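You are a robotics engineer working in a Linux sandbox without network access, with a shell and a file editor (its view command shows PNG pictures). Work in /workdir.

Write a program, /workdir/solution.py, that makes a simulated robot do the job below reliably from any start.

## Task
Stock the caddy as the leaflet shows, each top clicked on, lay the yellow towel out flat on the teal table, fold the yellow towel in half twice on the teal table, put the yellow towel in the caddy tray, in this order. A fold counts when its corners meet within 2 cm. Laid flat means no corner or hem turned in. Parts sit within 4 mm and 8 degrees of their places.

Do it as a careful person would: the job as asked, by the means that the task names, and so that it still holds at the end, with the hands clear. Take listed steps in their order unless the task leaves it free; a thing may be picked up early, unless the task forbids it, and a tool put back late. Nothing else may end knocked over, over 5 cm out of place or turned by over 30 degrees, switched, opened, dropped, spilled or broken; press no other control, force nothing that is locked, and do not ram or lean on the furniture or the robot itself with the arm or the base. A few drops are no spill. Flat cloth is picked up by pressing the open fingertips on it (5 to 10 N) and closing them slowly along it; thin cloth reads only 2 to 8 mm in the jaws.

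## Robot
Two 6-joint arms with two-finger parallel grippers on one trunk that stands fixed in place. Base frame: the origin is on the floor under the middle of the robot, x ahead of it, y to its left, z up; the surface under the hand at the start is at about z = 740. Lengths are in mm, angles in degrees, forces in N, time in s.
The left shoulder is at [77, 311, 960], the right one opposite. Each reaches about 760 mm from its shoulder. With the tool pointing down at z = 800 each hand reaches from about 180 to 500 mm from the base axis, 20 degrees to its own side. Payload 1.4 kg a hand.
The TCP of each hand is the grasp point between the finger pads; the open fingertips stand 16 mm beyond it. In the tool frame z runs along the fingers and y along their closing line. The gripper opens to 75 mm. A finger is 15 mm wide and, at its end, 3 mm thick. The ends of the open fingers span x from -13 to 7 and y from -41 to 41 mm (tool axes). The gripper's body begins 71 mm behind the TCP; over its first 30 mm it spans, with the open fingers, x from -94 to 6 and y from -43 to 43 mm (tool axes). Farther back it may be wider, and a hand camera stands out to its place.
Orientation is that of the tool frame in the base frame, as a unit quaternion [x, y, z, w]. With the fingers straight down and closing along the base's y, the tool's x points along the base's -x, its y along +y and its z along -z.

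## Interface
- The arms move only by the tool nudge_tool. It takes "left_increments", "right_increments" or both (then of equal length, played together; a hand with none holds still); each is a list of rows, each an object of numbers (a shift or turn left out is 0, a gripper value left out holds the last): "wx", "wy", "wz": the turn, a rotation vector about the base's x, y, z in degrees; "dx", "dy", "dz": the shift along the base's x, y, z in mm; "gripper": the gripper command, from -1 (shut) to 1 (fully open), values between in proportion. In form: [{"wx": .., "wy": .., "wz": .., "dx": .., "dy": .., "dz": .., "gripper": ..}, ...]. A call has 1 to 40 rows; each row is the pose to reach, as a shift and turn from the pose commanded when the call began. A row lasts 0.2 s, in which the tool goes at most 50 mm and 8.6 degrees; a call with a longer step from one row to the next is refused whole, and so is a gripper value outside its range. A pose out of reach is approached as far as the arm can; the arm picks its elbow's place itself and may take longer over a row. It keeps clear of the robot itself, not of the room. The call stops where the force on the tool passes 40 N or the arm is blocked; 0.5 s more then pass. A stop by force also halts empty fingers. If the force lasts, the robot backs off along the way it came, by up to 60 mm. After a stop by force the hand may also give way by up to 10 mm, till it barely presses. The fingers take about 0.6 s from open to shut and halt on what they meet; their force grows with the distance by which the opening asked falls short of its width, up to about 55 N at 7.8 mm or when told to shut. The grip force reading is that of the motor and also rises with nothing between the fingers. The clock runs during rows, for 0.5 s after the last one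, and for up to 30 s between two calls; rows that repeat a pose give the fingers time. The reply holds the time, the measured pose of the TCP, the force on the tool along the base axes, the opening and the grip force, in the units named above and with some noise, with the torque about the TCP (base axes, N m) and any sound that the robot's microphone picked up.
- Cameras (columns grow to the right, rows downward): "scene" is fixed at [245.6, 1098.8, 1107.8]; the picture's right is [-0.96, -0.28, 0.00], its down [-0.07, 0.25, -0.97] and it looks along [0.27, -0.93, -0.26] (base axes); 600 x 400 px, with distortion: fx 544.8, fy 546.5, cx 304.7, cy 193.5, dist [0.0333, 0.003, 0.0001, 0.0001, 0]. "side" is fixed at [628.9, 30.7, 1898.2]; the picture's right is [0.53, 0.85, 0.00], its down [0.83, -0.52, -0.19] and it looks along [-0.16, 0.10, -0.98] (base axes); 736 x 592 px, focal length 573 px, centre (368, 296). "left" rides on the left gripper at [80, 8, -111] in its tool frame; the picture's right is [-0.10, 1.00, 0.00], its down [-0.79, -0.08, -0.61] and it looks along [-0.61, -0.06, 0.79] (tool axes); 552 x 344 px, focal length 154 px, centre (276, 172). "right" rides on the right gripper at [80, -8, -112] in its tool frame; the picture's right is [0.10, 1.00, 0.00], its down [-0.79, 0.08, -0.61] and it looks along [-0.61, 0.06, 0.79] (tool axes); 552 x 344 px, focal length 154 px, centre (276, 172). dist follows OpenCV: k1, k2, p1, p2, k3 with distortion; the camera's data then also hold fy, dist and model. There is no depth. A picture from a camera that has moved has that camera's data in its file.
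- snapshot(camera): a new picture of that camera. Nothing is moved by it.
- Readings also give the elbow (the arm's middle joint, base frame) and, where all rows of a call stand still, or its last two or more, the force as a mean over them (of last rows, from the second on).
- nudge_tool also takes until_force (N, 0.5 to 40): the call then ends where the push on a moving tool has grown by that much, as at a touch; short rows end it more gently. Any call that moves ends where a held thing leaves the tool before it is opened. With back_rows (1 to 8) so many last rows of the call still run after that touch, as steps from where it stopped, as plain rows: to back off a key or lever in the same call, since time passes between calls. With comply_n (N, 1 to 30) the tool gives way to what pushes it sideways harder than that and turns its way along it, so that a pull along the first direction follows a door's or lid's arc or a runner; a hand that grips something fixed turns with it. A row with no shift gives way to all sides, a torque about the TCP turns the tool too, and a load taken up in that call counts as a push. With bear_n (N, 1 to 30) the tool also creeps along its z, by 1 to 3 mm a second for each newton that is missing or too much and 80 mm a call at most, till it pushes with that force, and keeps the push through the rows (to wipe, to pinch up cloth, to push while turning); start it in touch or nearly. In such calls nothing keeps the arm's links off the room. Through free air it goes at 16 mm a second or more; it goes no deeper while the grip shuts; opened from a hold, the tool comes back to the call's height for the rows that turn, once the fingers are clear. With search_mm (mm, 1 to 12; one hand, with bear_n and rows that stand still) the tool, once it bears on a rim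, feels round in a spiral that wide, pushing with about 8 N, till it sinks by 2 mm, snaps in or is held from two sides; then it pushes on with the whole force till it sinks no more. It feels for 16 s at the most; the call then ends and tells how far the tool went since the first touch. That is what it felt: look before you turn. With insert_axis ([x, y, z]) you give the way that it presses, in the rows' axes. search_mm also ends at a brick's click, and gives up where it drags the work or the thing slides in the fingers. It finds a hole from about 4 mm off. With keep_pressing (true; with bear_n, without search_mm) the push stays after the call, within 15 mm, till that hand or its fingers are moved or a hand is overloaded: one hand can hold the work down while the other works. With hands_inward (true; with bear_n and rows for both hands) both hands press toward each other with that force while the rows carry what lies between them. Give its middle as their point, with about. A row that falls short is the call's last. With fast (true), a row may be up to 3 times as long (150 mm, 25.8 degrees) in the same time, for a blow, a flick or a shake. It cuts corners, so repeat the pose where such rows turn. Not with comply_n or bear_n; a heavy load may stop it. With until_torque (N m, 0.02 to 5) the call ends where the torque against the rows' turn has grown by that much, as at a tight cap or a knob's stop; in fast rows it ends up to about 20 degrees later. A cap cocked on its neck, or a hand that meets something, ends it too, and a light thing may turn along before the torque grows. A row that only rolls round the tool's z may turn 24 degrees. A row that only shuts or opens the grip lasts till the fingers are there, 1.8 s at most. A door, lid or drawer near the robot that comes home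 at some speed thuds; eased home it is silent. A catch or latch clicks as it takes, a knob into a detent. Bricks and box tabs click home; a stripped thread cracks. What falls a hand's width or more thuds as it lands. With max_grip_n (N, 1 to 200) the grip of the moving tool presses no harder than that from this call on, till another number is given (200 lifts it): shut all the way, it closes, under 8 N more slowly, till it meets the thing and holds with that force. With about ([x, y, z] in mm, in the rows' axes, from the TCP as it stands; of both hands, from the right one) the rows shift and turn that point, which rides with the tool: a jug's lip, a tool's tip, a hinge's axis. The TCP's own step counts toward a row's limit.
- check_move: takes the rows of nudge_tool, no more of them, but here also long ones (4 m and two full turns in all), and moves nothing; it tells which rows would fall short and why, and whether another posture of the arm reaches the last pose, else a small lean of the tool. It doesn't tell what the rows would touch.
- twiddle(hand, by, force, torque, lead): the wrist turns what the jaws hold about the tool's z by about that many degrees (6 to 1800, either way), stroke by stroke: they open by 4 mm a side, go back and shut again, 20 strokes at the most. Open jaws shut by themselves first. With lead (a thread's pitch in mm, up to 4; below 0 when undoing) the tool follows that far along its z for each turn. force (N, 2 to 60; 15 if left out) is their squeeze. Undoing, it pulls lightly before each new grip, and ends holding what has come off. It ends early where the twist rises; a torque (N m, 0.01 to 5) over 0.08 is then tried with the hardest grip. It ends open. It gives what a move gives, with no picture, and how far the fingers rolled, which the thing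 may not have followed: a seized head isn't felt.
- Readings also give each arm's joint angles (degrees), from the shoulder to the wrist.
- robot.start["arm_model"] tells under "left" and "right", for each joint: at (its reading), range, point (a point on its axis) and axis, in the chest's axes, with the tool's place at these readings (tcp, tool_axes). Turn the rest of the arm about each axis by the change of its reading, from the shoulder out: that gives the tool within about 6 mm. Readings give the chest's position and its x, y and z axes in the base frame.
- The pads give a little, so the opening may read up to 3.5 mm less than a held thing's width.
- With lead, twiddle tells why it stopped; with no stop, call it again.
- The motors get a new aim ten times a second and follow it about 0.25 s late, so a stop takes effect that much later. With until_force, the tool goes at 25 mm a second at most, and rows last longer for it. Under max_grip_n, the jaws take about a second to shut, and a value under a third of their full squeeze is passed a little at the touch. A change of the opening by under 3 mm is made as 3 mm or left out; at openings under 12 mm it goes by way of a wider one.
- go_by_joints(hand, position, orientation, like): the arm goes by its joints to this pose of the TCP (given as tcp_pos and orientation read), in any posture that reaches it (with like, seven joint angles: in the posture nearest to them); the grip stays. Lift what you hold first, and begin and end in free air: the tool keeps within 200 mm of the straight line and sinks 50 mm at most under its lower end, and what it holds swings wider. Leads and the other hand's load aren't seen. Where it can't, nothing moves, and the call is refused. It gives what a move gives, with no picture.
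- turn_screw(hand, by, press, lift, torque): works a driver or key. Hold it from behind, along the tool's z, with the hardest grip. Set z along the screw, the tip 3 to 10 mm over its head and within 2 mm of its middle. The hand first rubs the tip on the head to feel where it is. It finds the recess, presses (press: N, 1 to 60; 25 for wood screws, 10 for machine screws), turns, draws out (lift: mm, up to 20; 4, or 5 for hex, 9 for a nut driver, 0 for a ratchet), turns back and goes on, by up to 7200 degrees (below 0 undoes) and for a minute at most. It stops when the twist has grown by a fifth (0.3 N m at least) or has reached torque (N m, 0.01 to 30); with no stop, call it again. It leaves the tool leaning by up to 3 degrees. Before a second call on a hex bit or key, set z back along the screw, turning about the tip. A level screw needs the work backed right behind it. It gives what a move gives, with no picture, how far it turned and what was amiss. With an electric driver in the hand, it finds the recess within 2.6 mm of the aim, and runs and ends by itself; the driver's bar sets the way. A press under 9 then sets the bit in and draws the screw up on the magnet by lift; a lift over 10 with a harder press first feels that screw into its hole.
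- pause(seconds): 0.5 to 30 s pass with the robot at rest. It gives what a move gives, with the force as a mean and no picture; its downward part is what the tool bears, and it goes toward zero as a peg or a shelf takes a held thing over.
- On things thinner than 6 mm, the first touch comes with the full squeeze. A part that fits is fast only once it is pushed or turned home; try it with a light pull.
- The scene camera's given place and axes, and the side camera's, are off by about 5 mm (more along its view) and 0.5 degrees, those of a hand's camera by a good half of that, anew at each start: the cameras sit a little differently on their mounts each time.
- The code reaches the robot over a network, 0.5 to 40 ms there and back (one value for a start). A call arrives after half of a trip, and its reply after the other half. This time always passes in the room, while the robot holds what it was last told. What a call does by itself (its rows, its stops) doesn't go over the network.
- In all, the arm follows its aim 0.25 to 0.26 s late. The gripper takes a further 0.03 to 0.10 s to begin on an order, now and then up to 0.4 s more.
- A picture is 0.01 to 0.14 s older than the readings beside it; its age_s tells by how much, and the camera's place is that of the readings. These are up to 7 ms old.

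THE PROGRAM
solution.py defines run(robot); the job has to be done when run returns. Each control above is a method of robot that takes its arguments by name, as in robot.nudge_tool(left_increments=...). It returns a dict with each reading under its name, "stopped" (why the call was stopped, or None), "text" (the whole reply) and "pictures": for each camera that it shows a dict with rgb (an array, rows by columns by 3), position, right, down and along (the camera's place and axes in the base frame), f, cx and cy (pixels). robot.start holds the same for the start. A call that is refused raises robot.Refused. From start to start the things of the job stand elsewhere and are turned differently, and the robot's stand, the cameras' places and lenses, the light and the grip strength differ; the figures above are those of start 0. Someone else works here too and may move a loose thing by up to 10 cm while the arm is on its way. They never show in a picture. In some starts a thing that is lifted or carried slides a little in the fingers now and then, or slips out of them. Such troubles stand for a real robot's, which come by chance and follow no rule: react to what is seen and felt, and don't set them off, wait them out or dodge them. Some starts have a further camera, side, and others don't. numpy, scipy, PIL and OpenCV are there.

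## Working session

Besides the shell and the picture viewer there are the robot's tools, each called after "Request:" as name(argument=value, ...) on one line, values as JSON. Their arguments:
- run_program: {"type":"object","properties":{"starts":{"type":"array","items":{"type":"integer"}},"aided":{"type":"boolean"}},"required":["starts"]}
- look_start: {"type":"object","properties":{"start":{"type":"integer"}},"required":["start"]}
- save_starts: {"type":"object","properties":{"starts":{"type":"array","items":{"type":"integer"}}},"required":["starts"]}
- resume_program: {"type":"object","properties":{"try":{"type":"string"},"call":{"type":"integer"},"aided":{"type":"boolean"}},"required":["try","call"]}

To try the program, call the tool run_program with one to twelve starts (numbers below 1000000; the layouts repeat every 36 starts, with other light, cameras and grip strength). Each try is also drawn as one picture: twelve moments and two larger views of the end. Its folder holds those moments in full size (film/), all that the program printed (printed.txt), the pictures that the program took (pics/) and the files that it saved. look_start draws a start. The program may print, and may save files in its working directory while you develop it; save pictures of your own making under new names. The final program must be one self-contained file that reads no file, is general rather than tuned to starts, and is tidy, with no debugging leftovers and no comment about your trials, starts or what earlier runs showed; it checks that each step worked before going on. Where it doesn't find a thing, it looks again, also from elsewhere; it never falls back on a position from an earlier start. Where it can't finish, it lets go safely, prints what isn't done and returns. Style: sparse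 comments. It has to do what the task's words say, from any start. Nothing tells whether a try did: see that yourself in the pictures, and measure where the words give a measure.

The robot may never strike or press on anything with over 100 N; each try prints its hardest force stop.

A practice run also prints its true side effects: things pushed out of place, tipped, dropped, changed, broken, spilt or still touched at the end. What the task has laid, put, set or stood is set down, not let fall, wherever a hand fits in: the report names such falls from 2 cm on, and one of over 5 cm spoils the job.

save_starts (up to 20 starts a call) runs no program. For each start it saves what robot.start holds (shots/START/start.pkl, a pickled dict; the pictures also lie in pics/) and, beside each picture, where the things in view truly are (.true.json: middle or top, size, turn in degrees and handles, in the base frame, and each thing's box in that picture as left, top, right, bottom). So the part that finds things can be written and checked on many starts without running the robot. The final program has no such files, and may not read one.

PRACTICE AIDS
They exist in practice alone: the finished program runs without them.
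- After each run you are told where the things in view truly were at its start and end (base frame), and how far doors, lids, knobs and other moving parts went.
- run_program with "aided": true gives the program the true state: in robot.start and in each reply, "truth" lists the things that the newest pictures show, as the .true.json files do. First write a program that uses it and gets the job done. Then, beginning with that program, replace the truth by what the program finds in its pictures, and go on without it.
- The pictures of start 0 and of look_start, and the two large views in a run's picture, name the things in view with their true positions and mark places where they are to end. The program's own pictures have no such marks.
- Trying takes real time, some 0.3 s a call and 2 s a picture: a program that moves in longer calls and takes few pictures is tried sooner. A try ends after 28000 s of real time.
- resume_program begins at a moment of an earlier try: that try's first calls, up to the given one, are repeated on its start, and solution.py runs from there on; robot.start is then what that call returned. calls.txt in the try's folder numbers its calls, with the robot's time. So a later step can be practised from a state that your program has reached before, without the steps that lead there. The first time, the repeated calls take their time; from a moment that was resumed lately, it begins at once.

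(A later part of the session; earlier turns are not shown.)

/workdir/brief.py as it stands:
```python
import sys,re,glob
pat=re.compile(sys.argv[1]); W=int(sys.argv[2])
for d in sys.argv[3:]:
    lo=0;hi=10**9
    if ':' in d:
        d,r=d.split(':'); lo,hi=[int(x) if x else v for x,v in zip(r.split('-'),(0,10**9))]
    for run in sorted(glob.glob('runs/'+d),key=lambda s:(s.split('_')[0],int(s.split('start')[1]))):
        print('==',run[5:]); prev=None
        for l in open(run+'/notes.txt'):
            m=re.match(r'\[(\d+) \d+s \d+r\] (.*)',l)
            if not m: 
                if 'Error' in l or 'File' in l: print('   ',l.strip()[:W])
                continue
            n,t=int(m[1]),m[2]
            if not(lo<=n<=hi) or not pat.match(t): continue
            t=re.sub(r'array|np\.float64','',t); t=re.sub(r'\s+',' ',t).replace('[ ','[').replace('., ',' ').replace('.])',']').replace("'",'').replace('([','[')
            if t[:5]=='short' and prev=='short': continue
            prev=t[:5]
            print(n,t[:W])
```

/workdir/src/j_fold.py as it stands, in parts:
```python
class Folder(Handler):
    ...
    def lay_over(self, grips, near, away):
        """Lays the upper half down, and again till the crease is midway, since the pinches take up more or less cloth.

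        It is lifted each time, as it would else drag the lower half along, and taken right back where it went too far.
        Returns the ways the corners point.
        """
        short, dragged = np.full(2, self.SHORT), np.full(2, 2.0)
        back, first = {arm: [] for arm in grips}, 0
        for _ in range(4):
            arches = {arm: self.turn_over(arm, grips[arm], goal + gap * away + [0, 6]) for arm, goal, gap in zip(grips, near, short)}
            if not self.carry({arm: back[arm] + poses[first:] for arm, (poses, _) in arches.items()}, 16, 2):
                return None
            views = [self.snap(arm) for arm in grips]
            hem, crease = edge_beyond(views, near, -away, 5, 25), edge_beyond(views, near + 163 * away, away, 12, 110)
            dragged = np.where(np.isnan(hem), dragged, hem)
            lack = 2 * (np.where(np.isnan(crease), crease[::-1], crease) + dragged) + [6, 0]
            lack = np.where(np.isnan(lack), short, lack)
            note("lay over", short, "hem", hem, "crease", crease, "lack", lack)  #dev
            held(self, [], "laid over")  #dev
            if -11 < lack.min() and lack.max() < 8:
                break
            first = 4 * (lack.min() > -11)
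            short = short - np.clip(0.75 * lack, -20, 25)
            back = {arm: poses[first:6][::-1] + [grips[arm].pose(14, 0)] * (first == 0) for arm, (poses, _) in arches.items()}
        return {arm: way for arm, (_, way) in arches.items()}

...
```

Request:
run_program(starts=[120,145,146,123,112,149,150,127,116,153,130,131], aided=true)

```text
start 120: the program ran to its end; ended at 673 s after 410 calls; force stops 0; side effects: wk towel is still touched; picture: runs/034_start120/film.png
truly, at the start (base frame, mm): wax tin middle [594.0, 8.0, 760.0], turned -84.0 degrees; wax applicator middle [352.0, -172.0, 759.0], turned -154.0 degrees; polish bottle middle [493.0, -17.0, 789.0], turned 85.0 degrees; wax tin lid middle [580.0, -131.0, 746.0], turned 56.0 degrees; polish cap middle [282.0, -22.0, 750.0], turned -132.0 degrees; applicator grip middle [260.0, -243.0, 754.0], turned -145.0 degrees; yellow towel middle [386.0, -383.0, 762.0], its own corners [[391.0, -399.0, 743.0], [282.0, -458.0, 751.0], [387.0, -489.0, 755.0], [499.0, -285.0, 743.0]], 31% lying open; teal table top [541.0, -100.0, 740.0], turned -90.0 degrees; caddy tray top [370.0, 240.0, 748.0], turned -90.0 degrees; waxing caddy middle [370.0, 205.0, 755.0], turned -90.0 degrees; leaflet middle [674.0, 308.0, 873.0], turned -82.0 degrees
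truly, at the end (base frame, mm): wax tin middle [299.0, 93.0, 768.0], turned -43.0 degrees; wax applicator middle [370.0, 92.0, 767.0], turned -130.0 degrees; polish bottle middle [442.0, 91.0, 797.0], turned -75.0 degrees; wax tin lid middle [299.0, 93.0, 784.0], turned 17.0 degrees; polish cap middle [442.0, 91.0, 842.0], turned -104.0 degrees; applicator grip middle [370.0, 92.0, 790.0], turned -110.0 degrees; yellow towel middle [352.0, -128.0, 747.0], its own corners [[273.0, 33.0, 746.0], [264.0, -290.0, 743.0], [297.0, -264.0, 760.0], [327.0, 13.0, 762.0]], 51% lying open; teal table top [541.0, -100.0, 740.0], turned -90.0 degrees; caddy tray top [370.0, 240.0, 748.0], turned -90.0 degrees; waxing caddy middle [370.0, 205.0, 755.0], turned -90.0 degrees
solution.py:1547: RuntimeWarning: invalid value encountered in arccos
  note("relay", part.name, arm.side, part.xy, spot.xy, spot.toward, np.degrees(np.arccos(-picking[2, 2])), np.degrees(np.arccos(-placing[2, 2])))  #dev
ution.py", line 2426, in lay_over
    back = {arm: poses[first:6][::-1] + [grips[arm].pose(14, 0)] * (first == 0) for arm, (poses, _) in arches.items()}
                                        ~~~~~~~~~~~~~~~~~~~~~~~~~^~~~~~~~~~~~~~
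TypeError: can't multiply sequence by non-int of type 'numpy.bool'

start 145: the program ran to its end; ended at 166 s after 120 calls; force stops 0; side effects: none; picture: runs/034_start145/film.png
truly, at the start (base frame, mm): wax tin middle [453.0, -47.0, 760.0], turned 180.0 degrees; wax applicator middle [251.0, 84.0, 759.0], turned 173.0 degrees; polish bottle middle [398.0, 85.0, 789.0], turned -176.0 degrees; wax tin lid middle [370.0, -4.0, 746.0], turned 10.0 degrees; polish cap middle [296.0, 28.0, 750.0], turned 14.0 degrees; applicator grip middle [491.0, 130.0, 754.0], turned -27.0 degrees; yellow towel middle [350.0, -309.0, 762.0], its own corners [[354.0, -296.0, 743.0], [232.0, -405.0, 755.0], [391.0, -391.0, 783.0], [445.0, -209.0, 744.0]], 29% lying open; teal table top [491.0, 0.0, 740.0], turned -90.0 degrees; caddy tray top [320.0, 340.0, 748.0], turned -90.0 degrees; waxing caddy middle [320.0, 305.0, 755.0], turned -90.0 degrees; leaflet middle [600.0, 447.0, 873.0], turned -93.0 degrees
truly, at the end (base frame, mm): wax tin middle [454.0, -47.0, 760.0], turned 180.0 degrees; wax applicator middle [320.0, 193.0, 767.0], turned 107.0 degrees; polish bottle middle [391.0, 192.0, 797.0], turned -162.0 degrees; wax tin lid middle [370.0, -4.0, 746.0], turned 10.0 degrees; polish cap middle [391.0, 192.0, 842.0], turned 45.0 degrees; applicator grip middle [320.0, 193.0, 790.0], turned -120.0 degrees; yellow towel middle [350.0, -309.0, 762.0], its own corners [[354.0, -296.0, 743.0], [232.0, -405.0, 755.0], [391.0, -391.0, 783.0], [445.0, -209.0, 744.0]], 29% lying open; teal table top [491.0, 0.0, 740.0], turned -90.0 degrees; caddy tray top [320.0, 340.0, 748.0], turned -90.0 degrees; waxing caddy middle [320.0, 305.0, 755.0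], turned -90.0 degrees; leaflet middle [600.0, 447.0, 873.0], turned -93.0 degrees
Not done: stock the caddy; lay the towel flat, fold it twice and put it in the tray (no free way for the left hand).

start 146: the program ran to its end; ended at 651 s after 389 calls; force stops 0; side effects: none; picture: runs/034_start146/film.png
truly, at the start (base frame, mm): wax tin middle [636.0, -157.0, 760.0], turned -37.0 degrees; wax applicator middle [383.0, -191.0, 759.0], turned 64.0 degrees; polish bottle middle [556.0, 4.0, 789.0], turned -73.0 degrees; wax tin lid middle [475.0, -114.0, 746.0], turned 28.0 degrees; polish cap middle [345.0, -83.0, 750.0], turned -77.0 degrees; applicator grip middle [573.0, -86.0, 754.0], turned -3.0 degrees; yellow towel middle [450.0, -425.0, 761.0], its own corners [[450.0, -418.0, 742.0], [383.0, -529.0, 764.0], [519.0, -501.0, 770.0], [494.0, -282.0, 743.0]], 34% lying open; teal table top [541.0, -150.0, 740.0], turned -90.0 degrees; caddy tray top [370.0, 190.0, 748.0], turned -90.0 degrees; waxing caddy middle [370.0, 155.0, 755.0], turned -90.0 degrees
truly, at the end (base frame, mm): wax tin middle [297.0, 42.0, 768.0], turned 89.0 degrees; wax applicator middle [369.0, 42.0, 767.0], turned 83.0 degrees; polish bottle middle [442.0, 41.0, 797.0], turned -78.0 degrees; wax tin lid middle [297.0, 42.0, 784.0], turned -47.0 degrees; polish cap middle [442.0, 41.0, 842.0], turned -59.0 degrees; applicator grip middle [369.0, 42.0, 790.0], turned 68.0 degrees; yellow towel middle [357.0, 178.0, 766.0], its own corners [[288.0, 260.0, 751.0], [294.0, 268.0, 769.0], [308.0, 270.0, 764.0], [302.0, 272.0, 753.0]], 22% lying open; teal table top [541.0, -150.0, 740.0], turned -90.0 degrees; caddy tray top [370.0, 190.0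, 748.0], turned -90.0 degrees; waxing caddy middle [370.0, 155.0, 755.0], turned -90.0 degrees

start 123: the program ran to its end; ended at 1626 s after 1319 calls; force stops 0; side effects: none; picture: runs/034_start123/film.png
truly, at the start (base frame, mm): wax tin middle [472.0, -56.0, 760.0], turned 91.0 degrees; wax applicator middle [279.0, -165.0, 759.0], turned 37.0 degrees; polish bottle middle [356.0, -88.0, 789.0], turned 84.0 degrees; wax tin lid middle [443.0, -169.0, 746.0], turned 59.0 degrees; polish cap middle [534.0, -95.0, 750.0], turned 118.0 degrees; applicator grip middle [206.0, -72.0, 754.0], turned 10.0 degrees; yellow towel middle [350.0, -427.0, 763.0], its own corners [[351.0, -413.0, 743.0], [307.0, -553.0, 746.0], [431.0, -504.0, 765.0], [407.0, -286.0, 743.0]], 32% lying open; teal table top [491.0, -150.0, 740.0], turned -90.0 degrees; caddy tray top [320.0, 190.0, 748.0], turned -90.0 degrees; waxing caddy middle [320.0, 155.0, 755.0], turned -90.0 degrees; leaflet middle [624.0, 262.0, 873.0], turned -92.0 degrees
truly, at the end (base frame, mm): wax tin middle [474.0, -59.0, 760.0], turned 89.0 degrees; wax applicator middle [279.0, -165.0, 759.0], turned 37.0 degrees; polish bottle middle [503.0, 30.0, 759.0], turned -170.0 degrees; wax tin lid middle [443.0, -169.0, 746.0], turned 59.0 degrees; polish cap middle [297.0, -65.0, 750.0], turned 157.0 degrees; applicator grip middle [206.0, -72.0, 754.0], turned 10.0 degrees; yellow towel middle [350.0, -427.0, 763.0], its own corners [[351.0, -413.0, 743.0], [307.0, -553.0, 746.0], [431.0, -504.0, 765.0], [407.0, -286.0, 743.0]], 32% lying open; teal table top [491.0, -150.0, 740.0], turned -90.0 degrees; caddy tray top [320.0, 190.0, 748.0], turned -90.0 degrees; waxing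 caddy middle [320.0, 155.0, 755.0], turned -90.0 degrees; leaflet middle [624.0, 262.0, 873.0], turned -92.0 degrees
Not done: stock the caddy; lay the towel flat, fold it twice and put it in the tray (the cap is not in its place).

start 112: the program ran to its end; ended at 875 s after 542 calls; force stops 0; side effects: none; picture: runs/034_start112/film.png
truly, at the start (base frame, mm): wax tin middle [393.0, -69.0, 760.0], turned 145.0 degrees; wax applicator middle [433.0, 62.0, 759.0], turned 13.0 degrees; polish bottle middle [515.0, 84.0, 789.0], turned -35.0 degrees; wax tin lid middle [542.0, -6.0, 746.0], turned -95.0 degrees; polish cap middle [662.0, -65.0, 750.0], turned 154.0 degrees; applicator grip middle [641.0, 38.0, 754.0], turned -167.0 degrees; yellow towel middle [506.0, -260.0, 758.0], its own corners [[504.0, -254.0, 743.0], [470.0, -413.0, 743.0], [637.0, -328.0, 743.0], [534.0, -105.0, 743.0]], 39% lying open; teal table top [641.0, 0.0, 740.0], turned -90.0 degrees; caddy tray top [470.0, 340.0, 748.0], turned -90.0 degrees; waxing caddy middle [470.0, 305.0, 755.0], turned -90.0 degrees
truly, at the end (base frame, mm): wax tin middle [399.0, 192.0, 768.0], turned 148.0 degrees; wax applicator middle [471.0, 192.0, 767.0], turned 46.0 degrees; polish bottle middle [541.0, 193.0, 797.0], turned 136.0 degrees; wax tin lid middle [399.0, 192.0, 784.0], turned -125.0 degrees; polish cap middle [541.0, 193.0, 842.0], turned -153.0 degrees; applicator grip middle [471.0, 192.0, 790.0], turned -158.0 degrees; yellow towel middle [454.0, 327.0, 766.0], its own corners [[391.0, 413.0, 751.0], [401.0, 418.0, 780.0], [400.0, 428.0, 762.0], [393.0, 419.0, 760.0]], 22% lying open; teal table top [641.0, 0.0, 740.0], turned -90.0 degrees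; caddy tray top [470.0, 340.0, 748.0], turned -90.0 degrees; waxing caddy middle [470.0, 305.0, 755.0], turned -90.0 degrees

start 149: the program ran to its end; ended at 1798 s after 1477 calls; force stops 0; side effects: none; picture: runs/034_start149/film.png
truly, at the start (base frame, mm): wax tin middle [319.0, 152.0, 760.0], turned 83.0 degrees; wax applicator middle [598.0, 13.0, 759.0], turned 107.0 degrees; polish bottle middle [521.0, 123.0, 789.0], turned 114.0 degrees; wax tin lid middle [391.0, 65.0, 746.0], turned 131.0 degrees; polish cap middle [359.0, -47.0, 750.0], turned 43.0 degrees; applicator grip middle [391.0, 166.0, 754.0], turned 180.0 degrees; yellow towel middle [450.0, -236.0, 762.0], its own corners [[446.0, -222.0, 743.0], [428.0, -378.0, 743.0], [548.0, -271.0, 767.0], [436.0, -70.0, 743.0]], 32% lying open; teal table top [541.0, 50.0, 740.0], turned -90.0 degrees; caddy tray top [370.0, 390.0, 748.0], turned -90.0 degrees; waxing caddy middle [370.0, 355.0, 755.0], turned -90.0 degrees; leaflet middle [611.0, 411.0, 873.0], turned -95.0 degrees
truly, at the end (base frame, mm): wax tin middle [319.0, 152.0, 760.0], turned 83.0 degrees; wax applicator middle [598.0, 13.0, 759.0], turned 107.0 degrees; polish bottle middle [452.0, 235.0, 782.0], turned -148.0 degrees; wax tin lid middle [391.0, 65.0, 746.0], turned 131.0 degrees; polish cap middle [466.0, 129.0, 750.0], turned 79.0 degrees; applicator grip middle [391.0, 166.0, 754.0], turned 180.0 degrees; yellow towel middle [450.0, -236.0, 762.0], its own corners [[446.0, -222.0, 743.0], [428.0, -378.0, 743.0], [548.0, -271.0, 767.0], [436.0, -70.0, 743.0]], 32% lying open; teal table top [541.0, 50.0, 740.0], turned -90.0 degrees; caddy tray top [370.0, 390.0, 748.0], turned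 -90.0 degrees; waxing caddy middle [370.0, 355.0, 755.0], turned -90.0 degrees; leaflet middle [611.0, 411.0, 873.0], turned -95.0 degrees
solution.py:1547: RuntimeWarning: invalid value encountered in arccos
  note("relay", part.name, arm.side, part.xy, spot.xy, spot.toward, np.degrees(np.arccos(-picking[2, 2])), np.degrees(np.arccos(-placing[2, 2])))  #dev
Not done: stock the caddy; lay the towel flat, fold it twice and put it in the tray (the cap is not in its place).

start 150: the program ran to its end; ended at 348 s after 249 calls; force stops 0; side effects: wk towel is still touched; picture: runs/034_start150/film.png
truly, at the start (base frame, mm): wax tin middle [408.0, 51.0, 760.0], turned 51.0 degrees; wax applicator middle [492.0, -54.0, 759.0], turned -90.0 degrees; polish bottle middle [561.0, 113.0, 789.0], turned 72.0 degrees; wax tin lid middle [344.0, -53.0, 746.0], turned -87.0 degrees; polish cap middle [250.0, -9.0, 750.0], turned 172.0 degrees; applicator grip middle [265.0, -84.0, 754.0], turned -42.0 degrees; yellow towel middle [368.0, -283.0, 760.0], its own corners [[370.0, -282.0, 743.0], [299.0, -427.0, 746.0], [451.0, -365.0, 743.0], [419.0, -139.0, 743.0]], 36% lying open; teal table top [541.0, -50.0, 740.0], turned -90.0 degrees; caddy tray top [370.0, 290.0, 748.0], turned -90.0 degrees; waxing caddy middle [370.0, 255.0, 755.0], turned -90.0 degrees
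truly, at the end (base frame, mm): wax tin middle [298.0, 141.0, 768.0], turned 39.0 degrees; wax applicator middle [370.0, 142.0, 767.0], turned -79.0 degrees; polish bottle middle [442.0, 142.0, 797.0], turned 71.0 degrees; wax tin lid middle [298.0, 141.0, 784.0], turned -67.0 degrees; polish cap middle [442.0, 142.0, 842.0], turned -153.0 degrees; applicator grip middle [370.0, 142.0, 790.0], turned -8.0 degrees; yellow towel middle [351.0, -96.0, 747.0], its own corners [[256.0, -255.0, 745.0], [298.0, -240.0, 751.0], [298.0, 54.0, 756.0], [266.0, 69.0, 744.0]], 54% lying open; teal table top [541.0, -50.0, 740.0], turned -90.0 degrees; caddy tray top [370.0, 290.0, 748.0], turned -90.0 degrees; waxing caddy middle [370.0, 255.0, 755.0], turned -90.0 degrees
ution.py", line 2426, in lay_over
    back = {arm: poses[first:6][::-1] + [grips[arm].pose(14, 0)] * (first == 0) for arm, (poses, _) in arches.items()}
                                        ~~~~~~~~~~~~~~~~~~~~~~~~~^~~~~~~~~~~~~~
TypeError: can't multiply sequence by non-int of type 'numpy.bool'

start 127: the program ran to its end; ended at 448 s after 301 calls; force stops 0; side effects: wk towel is still touched; picture: runs/034_start127/film.png
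truly, at the start (base frame, mm): wax tin middle [484.0, 104.0, 760.0], turned -71.0 degrees; wax applicator middle [332.0, 71.0, 759.0], turned -102.0 degrees; polish bottle middle [626.0, 107.0, 789.0], turned -22.0 degrees; wax tin lid middle [462.0, 6.0, 746.0], turned -141.0 degrees; polish cap middle [339.0, -70.0, 750.0], turned 50.0 degrees; applicator grip middle [606.0, -15.0, 754.0], turned 44.0 degrees; yellow towel middle [413.0, -294.0, 761.0], its own corners [[423.0, -293.0, 743.0], [308.0, -403.0, 752.0], [439.0, -377.0, 760.0], [486.0, -168.0, 743.0]], 31% lying open; teal table top [591.0, 0.0, 740.0], turned -90.0 degrees; caddy tray top [420.0, 340.0, 748.0], turned -90.0 degrees; waxing caddy middle [420.0, 305.0, 755.0], turned -90.0 degrees
truly, at the end (base frame, mm): wax tin middle [349.0, 193.0, 768.0], turned -60.0 degrees; wax applicator middle [419.0, 192.0, 767.0], turned -64.0 degrees; polish bottle middle [493.0, 192.0, 797.0], turned -17.0 degrees; wax tin lid middle [349.0, 193.0, 784.0], turned -125.0 degrees; polish cap middle [493.0, 192.0, 842.0], turned 89.0 degrees; applicator grip middle [419.0, 192.0, 790.0], turned 84.0 degrees; yellow towel middle [363.0, -82.0, 747.0], its own corners [[318.0, -228.0, 755.0], [290.0, -255.0, 743.0], [270.0, 71.0, 743.0], [319.0, 63.0, 755.0]], 51% lying open; teal table top [591.0, 0.0, 740.0], turned -90.0 degrees; caddy tray top [420.0, 340.0, 748.0], turned -90.0 degrees; waxing caddy middle [420.0, 305.0, 755.0], turned -90.0 degrees
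ution.py", line 2426, in lay_over
    back = {arm: poses[first:6][::-1] + [grips[arm].pose(14, 0)] * (first == 0) for arm, (poses, _) in arches.items()}
                                        ~~~~~~~~~~~~~~~~~~~~~~~~~^~~~~~~~~~~~~~
TypeError: can't multiply sequence by non-int of type 'numpy.bool'

start 116: the program ran to its end; ended at 466 s after 314 calls; force stops 0; side effects: wk towel is still touched; picture: runs/034_start116/film.png
truly, at the start (base frame, mm): wax tin middle [455.0, 94.0, 760.0], turned 22.0 degrees; wax applicator middle [610.0, -48.0, 759.0], turned 108.0 degrees; polish bottle middle [539.0, -50.0, 789.0], turned -11.0 degrees; wax tin lid middle [643.0, 107.0, 746.0], turned 119.0 degrees; polish cap middle [296.0, 126.0, 750.0], turned -32.0 degrees; applicator grip middle [380.0, 73.0, 754.0], turned 77.0 degrees; yellow towel middle [407.0, -285.0, 760.0], its own corners [[408.0, -284.0, 743.0], [322.0, -419.0, 743.0], [527.0, -295.0, 746.0], [468.0, -142.0, 743.0]], 37% lying open; teal table top [591.0, 0.0, 740.0], turned -90.0 degrees; caddy tray top [420.0, 340.0, 748.0], turned -90.0 degrees; waxing caddy middle [420.0, 305.0, 755.0], turned -90.0 degrees
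truly, at the end (base frame, mm): wax tin middle [348.0, 192.0, 768.0], turned 0.0 degrees; wax applicator middle [420.0, 193.0, 767.0], turned 167.0 degrees; polish bottle middle [492.0, 191.0, 797.0], turned 44.0 degrees; wax tin lid middle [348.0, 192.0, 784.0], turned 118.0 degrees; polish cap middle [492.0, 191.0, 842.0], turned 35.0 degrees; applicator grip middle [420.0, 193.0, 790.0], turned 96.0 degrees; yellow towel middle [370.0, -88.0, 747.0], its own corners [[330.0, -230.0, 749.0], [291.0, -259.0, 745.0], [276.0, 65.0, 743.0], [318.0, 45.0, 771.0]], 52% lying open; teal table top [591.0, 0.0, 740.0], turned -90.0 degrees; caddy tray top [420.0, 340.0, 748.0], turned -90.0 degrees; waxing caddy middle [420.0, 305.0, 755.0], turned -90.0 degrees
ution.py", line 2426, in lay_over
    back = {arm: poses[first:6][::-1] + [grips[arm].pose(14, 0)] * (first == 0) for arm, (poses, _) in arches.items()}
                                        ~~~~~~~~~~~~~~~~~~~~~~~~~^~~~~~~~~~~~~~
TypeError: can't multiply sequence by non-int of type 'numpy.bool'

start 153: the program ran to its end; ended at 354 s after 243 calls; force stops 0; side effects: wk towel is still touched; picture: runs/034_start153/film.png
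truly, at the start (base frame, mm): wax tin middle [401.0, 40.0, 760.0], turned 67.0 degrees; wax applicator middle [279.0, -28.0, 759.0], turned -112.0 degrees; polish bottle middle [552.0, -118.0, 789.0], turned 166.0 degrees; wax tin lid middle [545.0, 92.0, 746.0], turned 37.0 degrees; polish cap middle [470.0, 45.0, 750.0], turned 34.0 degrees; applicator grip middle [453.0, -30.0, 754.0], turned -165.0 degrees; yellow towel middle [455.0, -324.0, 760.0], its own corners [[453.0, -326.0, 743.0], [416.0, -478.0, 743.0], [571.0, -379.0, 752.0], [475.0, -164.0, 743.0]], 40% lying open; teal table top [541.0, -50.0, 740.0], turned -90.0 degrees; caddy tray top [370.0, 290.0, 748.0], turned -90.0 degrees; waxing caddy middle [370.0, 255.0, 755.0], turned -90.0 degrees
truly, at the end (base frame, mm): wax tin middle [298.0, 143.0, 768.0], turned 55.0 degrees; wax applicator middle [369.0, 142.0, 767.0], turned -81.0 degrees; polish bottle middle [442.0, 143.0, 797.0], turned -97.0 degrees; wax tin lid middle [298.0, 143.0, 784.0], turned 146.0 degrees; polish cap middle [442.0, 143.0, 842.0], turned 43.0 degrees; applicator grip middle [369.0, 142.0, 790.0], turned -137.0 degrees; yellow towel middle [366.0, -98.0, 746.0], its own corners [[270.0, -259.0, 749.0], [310.0, -240.0, 755.0], [312.0, 54.0, 753.0], [281.0, 67.0, 746.0]], 55% lying open; teal table top [541.0, -50.0, 740.0], turned -90.0 degrees; caddy tray top [370.0, 290.0, 748.0], turned -90.0 degrees; waxing caddy middle [370.0, 255.0, 755.0], turned -90.0 degrees
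ution.py", line 2426, in lay_over
    back = {arm: poses[first:6][::-1] + [grips[arm].pose(14, 0)] * (first == 0) for arm, (poses, _) in arches.items()}
                                        ~~~~~~~~~~~~~~~~~~~~~~~~~^~~~~~~~~~~~~~
TypeError: can't multiply sequence by non-int of type 'numpy.bool'

start 130: the program ran to its end; ended at 605 s after 350 calls; force stops 0; side effects: none; picture: runs/034_start130/film.png
truly, at the start (base frame, mm): wax tin middle [407.0, -58.0, 760.0], turned 60.0 degrees; wax applicator middle [583.0, -83.0, 759.0], turned -60.0 degrees; polish bottle middle [314.0, -51.0, 789.0], turned -20.0 degrees; wax tin lid middle [593.0, -193.0, 746.0], turned -128.0 degrees; polish cap middle [310.0, -177.0, 750.0], turned -24.0 degrees; applicator grip middle [337.0, -277.0, 754.0], turned -151.0 degrees; yellow towel middle [380.0, -392.0, 763.0], its own corners [[392.0, -392.0, 743.0], [316.0, -500.0, 750.0], [433.0, -476.0, 764.0], [470.0, -283.0, 743.0]], 28% lying open; teal table top [591.0, -150.0, 740.0], turned -90.0 degrees; caddy tray top [420.0, 190.0, 748.0], turned -90.0 degrees; waxing caddy middle [420.0, 155.0, 755.0], turned -90.0 degrees
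truly, at the end (base frame, mm): wax tin middle [348.0, 43.0, 768.0], turned 63.0 degrees; wax applicator middle [421.0, 42.0, 767.0], turned -4.0 degrees; polish bottle middle [492.0, 42.0, 797.0], turned 3.0 degrees; wax tin lid middle [348.0, 43.0, 784.0], turned -157.0 degrees; polish cap middle [492.0, 42.0, 842.0], turned 7.0 degrees; applicator grip middle [421.0, 42.0, 790.0], turned -76.0 degrees; yellow towel middle [409.0, 185.0, 763.0], its own corners [[337.0, 264.0, 769.0], [353.0, 276.0, 755.0], [345.0, 270.0, 756.0], [338.0, 267.0, 751.0]], 24% lying open; teal table top [591.0, -150.0, 740.0], turned -90.0 degrees; caddy tray top [420.0, 190.0, 748.0], turned -90.0 degrees; waxing caddy middle [420.0, 155.0, 755.0], turned -90.0 degrees

start 131: the program ran to its end; ended at 324 s after 228 calls; force stops 0; side effects: wk towel is still touched; picture: runs/034_start131/film.png
truly, at the start (base frame, mm): wax tin middle [498.0, 141.0, 760.0], turned -115.0 degrees; wax applicator middle [276.0, 14.0, 759.0], turned -87.0 degrees; polish bottle middle [564.0, 7.0, 789.0], turned 23.0 degrees; wax tin lid middle [299.0, 101.0, 746.0], turned 9.0 degrees; polish cap middle [409.0, 62.0, 750.0], turned 3.0 degrees; applicator grip middle [249.0, -137.0, 754.0], turned -157.0 degrees; yellow towel middle [363.0, -288.0, 762.0], its own corners [[365.0, -273.0, 742.0], [317.0, -401.0, 756.0], [443.0, -370.0, 751.0], [401.0, -136.0, 743.0]], 32% lying open; teal table top [491.0, 0.0, 740.0], turned -90.0 degrees; caddy tray top [320.0, 340.0, 748.0], turned -90.0 degrees; waxing caddy middle [320.0, 305.0, 755.0], turned -90.0 degrees
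truly, at the end (base frame, mm): wax tin middle [248.0, 193.0, 768.0], turned 175.0 degrees; wax applicator middle [320.0, 193.0, 767.0], turned -56.0 degrees; polish bottle middle [392.0, 193.0, 797.0], turned 35.0 degrees; wax tin lid middle [248.0, 193.0, 784.0], turned 34.0 degrees; polish cap middle [392.0, 193.0, 842.0], turned 18.0 degrees; applicator grip middle [320.0, 193.0, 790.0], turned -157.0 degrees; yellow towel middle [355.0, -112.0, 747.0], its own corners [[296.0, 32.0, 761.0], [314.0, -255.0, 755.0], [275.0, -275.0, 743.0], [265.0, 48.0, 744.0]], 52% lying open; teal table top [491.0, 0.0, 740.0], turned -90.0 degrees; caddy tray top [320.0, 340.0, 748.0], turned -90.0 degrees; waxing caddy middle [320.0, 305.0, 755.0], turned -90.0 degrees
ution.py", line 2426, in lay_over
    back = {arm: poses[first:6][::-1] + [grips[arm].pose(14, 0)] * (first == 0) for arm, (poses, _) in arches.items()}
                                        ~~~~~~~~~~~~~~~~~~~~~~~~~^~~~~~~~~~~~~~
TypeError: can't multiply sequence by non-int of type 'numpy.bool'
```

```bash
cd /workdir; sed -i 's/first = 4 \* (lack.min() > -11)/first = 4 if lack.min() > -11 else 0/' src/j_fold.py; grep -n "first = " src/j_fold.py; python3 brief.py 'FORCED|LOST|fallen|relay|set down|placed (bottle|tin|appl)|stopped|route room' 210 '034_start120' '034_start146' '034_start112' '034_start127' '034_start116' | cut -c1-210
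```

```text
243:        back, first = {arm: [] for arm in grips}, 0
257:            first = 4 if lack.min() > -11 else 0
== 034_start120
34 FORCED bottle {name: polish bottle, centre: [434.0, -33.0, 759.0], size: [40.0, 40.0, 98.0], yaw: 47.0, tilt: 91, foot_top_z: [732.0, 786.0]}
34 LOST bottle 75.00
66 fallen bottle agreed 0.56 centre [428.4 -26.6 759.9] toward 136.40 slant 90.00
66 fallen at [432.6 -36.9] 3 {name: polish bottle, centre: [434.0, -33.0, 759.0], size: [40.0, 40.0, 98.0], yaw: 47.0, tilt: 91, foot_top_z: [732.0, 786.0]}
66 relay bottle right [463.6 -60.1] [373.7 -20. ] None 26.00 64.00
75 stopped: stopped in row 16 (right hand): the held thing left the tool; the commanded pose is now the measured one
75 LOST bottle 0.00
103 fallen bottle agreed 0.61 centre [390.5 1.3 759.9] toward -97.22 slant 90.00
103 fallen at [390.8 -5.5] 3 {name: polish bottle, centre: [395.0, -8.0, 759.0], size: [40.0, 40.0, 98.0], yaw: -5.0, tilt: 91, foot_top_z: [732.0, 786.0]}
103 relay bottle left [396.6 49.6] [351.3 -63.1] 62.44 nan 0.00
115 set down [1.2 -3. 16.7]
116 relay bottle left [351.3 -63.1] [373.9 -20. ] None 26.00 64.00
125 stopped: stopped in row 4 (left hand): the held thing left the tool; the commanded pose is now the measured one
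125 LOST bottle 0.00
159 fallen bottle agreed 0.53 centre [332.3 -6.2 759.9] toward 59.84 slant 90.00
159 fallen at [327.7 11.4] 3 {name: polish bottle, centre: [341.0, -2.0, 760.0], size: [40.0, 40.0, 98.0], yaw: -32.0, tilt: 90, foot_top_z: [736.0, 784.0]}
159 relay bottle left [307.8 -48.3] [373.6 -20. ] None 26.00 64.00
170 set down [-0. 1.9 -6. ]
191 placed bottle 0.85 [1.3 -1.4] true-est [-1.3 0.5 0. ] tilt 0
230 placed applicator 0.96 [1.2 -0. ] true-est [-0.1 1.1 0. ] tilt 0
258 relay tin right [591. 9.5] [328.8 -35. ] None 38.00 38.00
271 set down [2.2 2. 0.8]
282 stopped: stopped in row 5 (left hand): the held thing left the tool; the commanded pose is now the measured one
282 LOST tin 0.00
306 placed tin 0.67 [0.1 0. ] true-est [0.9 0.9 0. ] tilt 0
306 relay lid right [576.7 -130.7] [328.5 -35. ] None 25.00 25.00
319 set down [1.7 1.9 0.8]
    File "solution.py", line 2628, in run
    File "solution.py", line 2736, in trial
    File "solution.py", line 2574, in run
    File "solution.py", line 2189, in run
    File "solution.py", line 2394, in fold_once
    File "solution.py", line 2426, in lay_over
    TypeError: can't multiply sequence by non-int of type 'numpy.bool'
== 034_start146
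45 placed bottle 0.75 [1.5 -1.3] true-est [-0.5 0.3 0. ] tilt 0
88 placed applicator 1.00 [-0.6 0.1] true-est [-0.4 -0.1 0. ] tilt 0
88 relay grip right [568.9 -85.1] [282.8 -65. ] None 25.00 25.00
102 set down [-0.4 0.9 -0.2]
130 relay tin right [633.4 -156.7] [252.9 -80. ] None 38.00 38.00
143 set down [1.8 3.2 0.4]
156 FORCED well {name: wax tin, centre: [298.0, 47.0, 780.0], size: [52.0, 52.0, 40.0], yaw: 67.0, tilt: 55, foot_top_z: [738.0, 822.0]}
156 LOST tin 74.90
184 fallen tin agreed 0.77 centre [292.6 51.9 783.9] toward 126.84 slant 50.95
184 fallen at [299.2 26.2] 3 {name: wax tin, centre: [298.0, 47.0, 780.0], size: [52.0, 52.0, 40.0], yaw: 67.0, tilt: 55, foot_top_z: [738.0, 822.0]}
184 relay tin left [301.9 39.6] [252.1 -80. ] None 50.95 0.00
196 set down [1. -0.4 5.7]
219 placed tin 0.91 [-0.1 -0.9] true-est [0. -0.1 0. ] tilt 0
== 034_start112
32 stopped: stopped in row 6 (left hand): the held thing left the tool; the commanded pose is now the measured one
32 LOST bottle 15.70
58 fallen bottle agreed 0.78 centre [558. 159.5 791.2] toward 149.07 slant 24.02
58 fallen at [543.2 141.2] 3 {name: polish bottle, centre: [553.0, 151.0, 791.0], size: [40.0, 40.0, 98.0], yaw: -21.0, tilt: 32, foot_top_z: [737.0, 845.0]}
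58 relay bottle left [574.9 149.3] [352.3 25. ] None 24.02 0.00
90 fallen bottle agreed 0.54 centre [486.2 103.1 759.9] toward 94.36 slant 90.00
90 fallen at [480.5 111.3] 3 {name: polish bottle, centre: [487.0, 114.0, 766.0], size: [40.0, 40.0, 98.0], yaw: -177.0, tilt: 82, foot_top_z: [734.0, 799.0]}
90 relay bottle left [489.9 54.6] [352.5 10. ] None 43.00 47.00
102 set down [-0.5 1.5 -4.3]
124 placed bottle 0.88 [0.7 0.1] true-est [-1.7 0.9 0. ] tilt 0
124 relay cap right [659.4 -65.9] [352.8 10. ] None 43.00 43.00
139 set down [2.5 3.3 0.5]
192 placed applicator 1.00 [1.5 -0.3] true-est [-0.6 0.3 0. ] tilt 0
192 relay grip left [638.5 37.4] [412.6 55. ] None 43.00 43.00
203 set down [4.1 -3.1 0.8]
262 placed tin 0.91 [1.6 -0.5] true-est [-0.5 0.4 0. ] tilt 0
== 034_start127
21 relay bottle left [632.5 107.5] [416. 70.] None 38.00 38.00
34 set down [3.5 -1.2 0.3]
58 placed bottle 0.86 [2. -0.5] true-est [-0.9 0.5 0. ] tilt 0
98 placed applicator 0.96 [1.2 -0.2] true-est [-1.1 0.2 0. ] tilt 0
98 relay grip right [611.8 -15.1] [386.3 70. ] None 38.00 38.00
110 set down [0.6 2.5 0.1]
142 FORCED well {name: wax tin, centre: [345.0, 191.0, 778.0], size: [52.0, 52.0, 40.0], yaw: 13.0, tilt: 34, foot_top_z: [744.0, 812.0]}
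142 LOST tin 75.00
166 fallen tin agreed 0.00 centre [704.3 306.7 765.6] toward 2.98 slant 90.00
166 fallen at [631.1 332.2] 3 {name: wax tin, centre: [345.0, 191.0, 778.0], size: [52.0, 52.0, 40.0], yaw: 13.0, tilt: 34, foot_top_z: [744.0, 812.0]}
172 fallen tin agreed 0.81 centre [348. 188.9 779.6] toward -157.11 slant 26.94
172 fallen at [361.1 203.2] 3 {name: wax tin, centre: [345.0, 191.0, 778.0], size: [52.0, 52.0, 40.0], yaw: 13.0, tilt: 34, foot_top_z: [744.0, 812.0]}
172 relay tin left [356.2 192.4] [356.2 70. ] None 14.94 12.00
183 set down [0.5 -1.3 6.4]
203 placed tin 0.91 [1. 0.4] true-est [0. 0.6 0. ] tilt 0
    File "solution.py", line 2628, in run
    File "solution.py", line 2736, in trial
    File "solution.py", line 2574, in run
    File "solution.py", line 2189, in run
    File "solution.py", line 2394, in fold_once
    File "solution.py", line 2426, in lay_over
    TypeError: can't multiply sequence by non-int of type 'numpy.bool'
== 034_start116
21 relay bottle right [542.2 -50.6] [338. -20.] None 25.00 25.00
34 set down [0.3 -0.2 0.6]
58 placed bottle 0.82 [0.9 -0.3] true-est [-0.9 -0.7 0. ] tilt 0
84 relay applicator right [613.4 -49.5] [338.1 -20. ] None 32.00 32.00
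88 relay applicator right [672.2 -23.5] [338.4 -20. ] None 48.00 48.00
100 set down [2.1 2. 0.1]
112 FORCED applicator {name: wax applicator, centre: [328.0, -76.0, 759.0], size: [48.0, 48.0, 38.0], yaw: 113.0, tilt: 0, foot_top_z: [740.0, 778.0]}
112 LOST applicator 75.00
140 placed applicator 1.00 [1. 0.7] true-est [-1.1 0.3 0. ] tilt 0
193 placed tin 0.94 [0.8 0.1] true-est [-0.8 0.9 0. ] tilt 0
193 relay lid left [646.1 105.6] [413.1 55. ] None 43.00 43.00
204 set down [0.6 -1.4 0.4]
    File "solution.py", line 2628, in run
    File "solution.py", line 2736, in trial
    File "solution.py", line 2574, in run
    File "solution.py", line 2189, in run
    File "solution.py", line 2394, in fold_once
    File "solution.py", line 2426, in lay_over
    TypeError: can't multiply sequence by non-int of type 'numpy.bool'
```

```bash
cd /workdir; python3 brief.py '.' 200 '034_start123:22-125' | grep -v "direct\|checkpoint" | head -60;  python3 brief.py '.' 200 '034_start149:22-115' | grep -v "direct\|checkpoint" | head -50; python3 brief.py '.' 200 '034_start145:108-'
```

```text
== 034_start123
24 look bottle 0.80 [0.4 -0.4] true-est [-0.9 0.1 0. ] tilt 0
26 look bottle 0.72 [0.3 -0.1] true-est [-0.9 -0.1 0. ] tilt 0
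29 shut bottle 39.00 [-0. 0.3 -0.9]
30 held [7.9 0. 52.8] true-est [-0.2 0.4 0. ] tilt 0
33 FORCED bottle {name: polish bottle, centre: [319.0, -44.0, 760.0], size: [40.0, 40.0, 98.0], yaw: -29.0, tilt: 90, foot_top_z: [734.0, 786.0]}
33 LOST bottle 75.00
62 fallen bottle agreed 0.58 centre [307.8 -48.1 759.9] toward -116.41 slant 90.00
62 fallen at [312.7 -40.3] 3 {name: polish bottle, centre: [319.0, -44.0, 760.0], size: [40.0, 40.0, 98.0], yaw: -29.0, tilt: 90, foot_top_z: [734.0, 786.0]}
62 relay bottle left [329.4 -4.6] [261.7 -102.5] 50.51 0.00 0.00
69 shut bottle 38.80 [-0.4 0.3 0. ]
70 held [46.3 0.1 6. ] true-est [-18.7 -37.5 -48.9] tilt 90
73 aim [-2. 0.6 -26.8] true-est [27. 32.1 -48.7] tilt 91
74 set down [-0.6 -0.5 -0.2]
75 relay bottle right [261.7 -102.5] [292.7 -65. ] None 26.00 64.00
82 shut bottle 38.80 [-0.3 -0.6 -0.8]
83 held [44.9 0.4 27.3] true-est [26. 30.5 -48.9] tilt 90
84 route room 6.49 18
86 aim [3.8 4.6 -22.1] true-est [2.8 2.5 -9.1] tilt 179
87 set down [5.8 5.8 7.7]
91 look bottle 0.13 [0.7 -1. ] true-est [11.3 9.9 0. ] tilt 180
99 look bottle 0.12 [-0.1 0.2] true-est [-9.2 -14.2 0. ] tilt 180
101 look bottle 0.63 [0.8 0.2] true-est [-7.6 9.8 0. ] tilt 180
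103 look bottle 0.49 [-0. 1.1] true-est [-7.5 8.8 0. ] tilt 180
106 shut bottle 36.50 [0.2 0.3 -1. ]
107 held [-1. 0.9 52.8] true-est [-7.9 8.6 0. ] tilt 180
110 caddy support 34 37
110 aim [-1.4 0.2 -30.5] true-est [-12.4 8.2 0.5] tilt 180
112 aim [-0.4 1. -27. ] true-est [-11.4 8. -0. ] tilt 180
114 aim [-0. 0.5 -21.9] true-est [-11. 7.5 0.1] tilt 179
115 peck (0, 0) [0.9 -0.3 -0. ] depth 13.70 [-1. 0.3 -0.9]
118 placed bottle 0.54 [-1. 1.6] true-est [112. -13.6 -38. ] tilt 91
118 relay cap right [529.2 -95.8] [292.4 -65. ] None 15.00 15.00
121 look cap 0.94 [-0.2 1.8] true-est [-0.5 -2. 0. ] tilt 0
123 look cap 0.96 [-0.6 1.7] true-est [-0.2 -2.1 0. ] tilt 0
125 shut cap 21.50 [0.6 -0.8 -0.9]
== 034_start149
24 look bottle 0.83 [-0.2 0.3] true-est [-0.6 -0.1 0. ] tilt 0
26 look bottle 0.78 [-0.4 0.1] true-est [-0.4 0.1 0. ] tilt 0
29 shut bottle 39.00 [-0.5 -0.3 0.1]
30 held [7.8 -0.2 54.4] true-est [-1.3 -0.5 0. ] tilt 0
34 FORCED bottle {name: polish bottle, centre: [330.0, 40.0, 761.0], size: [40.0, 40.0, 98.0], yaw: 109.0, tilt: 89, foot_top_z: [732.0, 789.0]}
34 LOST bottle 75.00
62 fallen bottle agreed 0.61 centre [321.4 38.9 759.9] toward -161.15 slant 90.00
62 fallen at [330. 40.7] 3 {name: polish bottle, centre: [330.0, 40.0, 761.0], size: [40.0, 40.0, 98.0], yaw: 109.0, tilt: 89, foot_top_z: [732.0, 789.0]}
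62 relay bottle left [367.5 54.6] [256.5 -15.8] 57.03 nan 0.00
68 shut bottle 38.70 [-0.3 0.3 -1.6]
69 held [46.4 0.5 4. ] true-est [-41.7 -12.4 -48.9] tilt 89
72 aim [-1.4 1.1 -25.2] true-est [24.9 35.2 -49.1] tilt 89
73 set down [0.7 0.1 0.2]
74 relay bottle right [256.5 -15.8] [280.9 -14.8] 125.05 15.00 15.00
82 shut bottle 37.50 [-0.7 -1.3 -1. ]
83 held [40.1 0.7 -5.9] true-est [23.3 35.1 -49.9] tilt 91
86 aim [-3.5 -1. -24.7] true-est [-22.7 35.1 -50.6] tilt 92
87 set down [-0.8 0.6 0.5]
88 relay bottle right [280.9 -14.8] [297.3 -13.8] 127.09 15.00 15.00
95 shut bottle 37.80 [-0.1 0.1 -1.2]
96 held [41.8 -0.2 -6.6] true-est [-24.1 36.1 -49.9] tilt 91
99 aim [-1.2 -2.2 -22.7] true-est [-26.7 34.8 -49.6] tilt 91
100 set down [-0.6 1.4 0.1]
101 relay bottle right [297.3 -13.8] [313.6 -12.8] 129.03 nan 0.00
107 shut bottle 37.80 [-0.1 -0.1 -1.1]
108 held [46.5 -0.6 5.1] true-est [-26.5 36.1 -49.9] tilt 91
111 aim [-0.6 -2.4 -23.5] true-est [-28.4 34.7 -49.4] tilt 92
112 set down [0. -0.2 -0.1]
113 relay bottle left [313.6 -12.8] [267.9 -20. ] None 43.00 47.00
== 034_start145
108 placed grip 0.85 [0.4 1.5] true-est [0.2 0.2 0. ] tilt 0
108 checkpoint tin
108 direct tin [(32.4), (34.4)]
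110 look tin 0.83 [0.6 0.7] true-est [-1.5 0.5 0. ] tilt 0
112 look tin 0.82 [-0. 0.2] true-est [-0.9 1. 0. ] tilt 0
115 shut tin 50.70 [0.2 1.5 -1.5]
116 held [8.4 0.7 35.8] true-est [-0.4 0.5 0. ] tilt 0
117 route room -38.22 18
```

```bash
cd /workdir; ls; wc -l src/*.py; cat build.py
```

```text
__pycache__
brief.py
build.py
cache
calib.pkl
common.py
crops.py
dev.py
dump.py
e1.py
e2.py
e3.py
e33.py
e34.py
e35.py
ed.py
ff.py
fs.py
geo.py
kin.py
last.sh
layout.txt
leaflets.pkl
mk.sh
mock.py
off.py
overs.pkl
pics
pics.py
plot.py
res.sh
rp.py
runs
rv.py
samples.py
sheet.py
sheet2.py
shots
solution.py
src
src_v008
src_v011
src_v013
src_v026
src_v027
src_v031
src_v032
start0
surveys.py
t1.py
t10.py
t11.py
t12.py
t13.py
t14.py
t15.py
t16.py
t17.py
t18.py
t19.py
t2.py
t20.py
t21.py
t22.py
t23.py
t24.py
t25.py
t26.py
t27.py
t28.py
t29.py
t3.py
t30.py
t31.py
t32.py
t33.py
t34.py
t35.py
t36.py
t37.py
t38.py
t39.py
t4.py
t40.py
t41.py
t42.py
t43.py
t44.py
t45.py
t46.py
t47.py
t48.py
t49.py
t5.py
t50.py
t51.py
t52.py
t53.py
t54.py
t6.py
t60.py
t61.py
t62.py
t63.py
t64.py
t65.py
t66.py
t67.py
t7.py
t8.py
t9.py
tail_fold.py
tail_pinch.py
tail_ring.py
tail_s.py
tail_stow.py
tail_survey.py
tail_t.py
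tail_x.py
tv.py
v
vis0.py
vs.py
   214 src/a_base.py
   242 src/b_view.py
   280 src/c_scene.py
   265 src/d_parts.py
   210 src/e_motion.py
   223 src/f_look.py
   298 src/g_stock.py
   157 src/h_shape.py
   278 src/i_towel.py
   399 src/j_fold.py
    15 src/y_main.py
   136 src/z_dev.py
  2717 total
import sys,glob,re
def text(final=False,tail=None):
    s=''.join(open(f).read() for f in sorted(glob.glob('/workdir/src/[a-y]_*.py')))
    if final: return ''.join(l for l in s.splitlines(True) if '#dev' not in l)
    return s+open('/workdir/src/z_dev.py').read()+(open(tail).read() if tail else '')
if __name__=='__main__':
    a=sys.argv[1:]
    open('/workdir/solution.py','w').write(text('final' in a,a[0] if a and a[0]!='final' else None))
```

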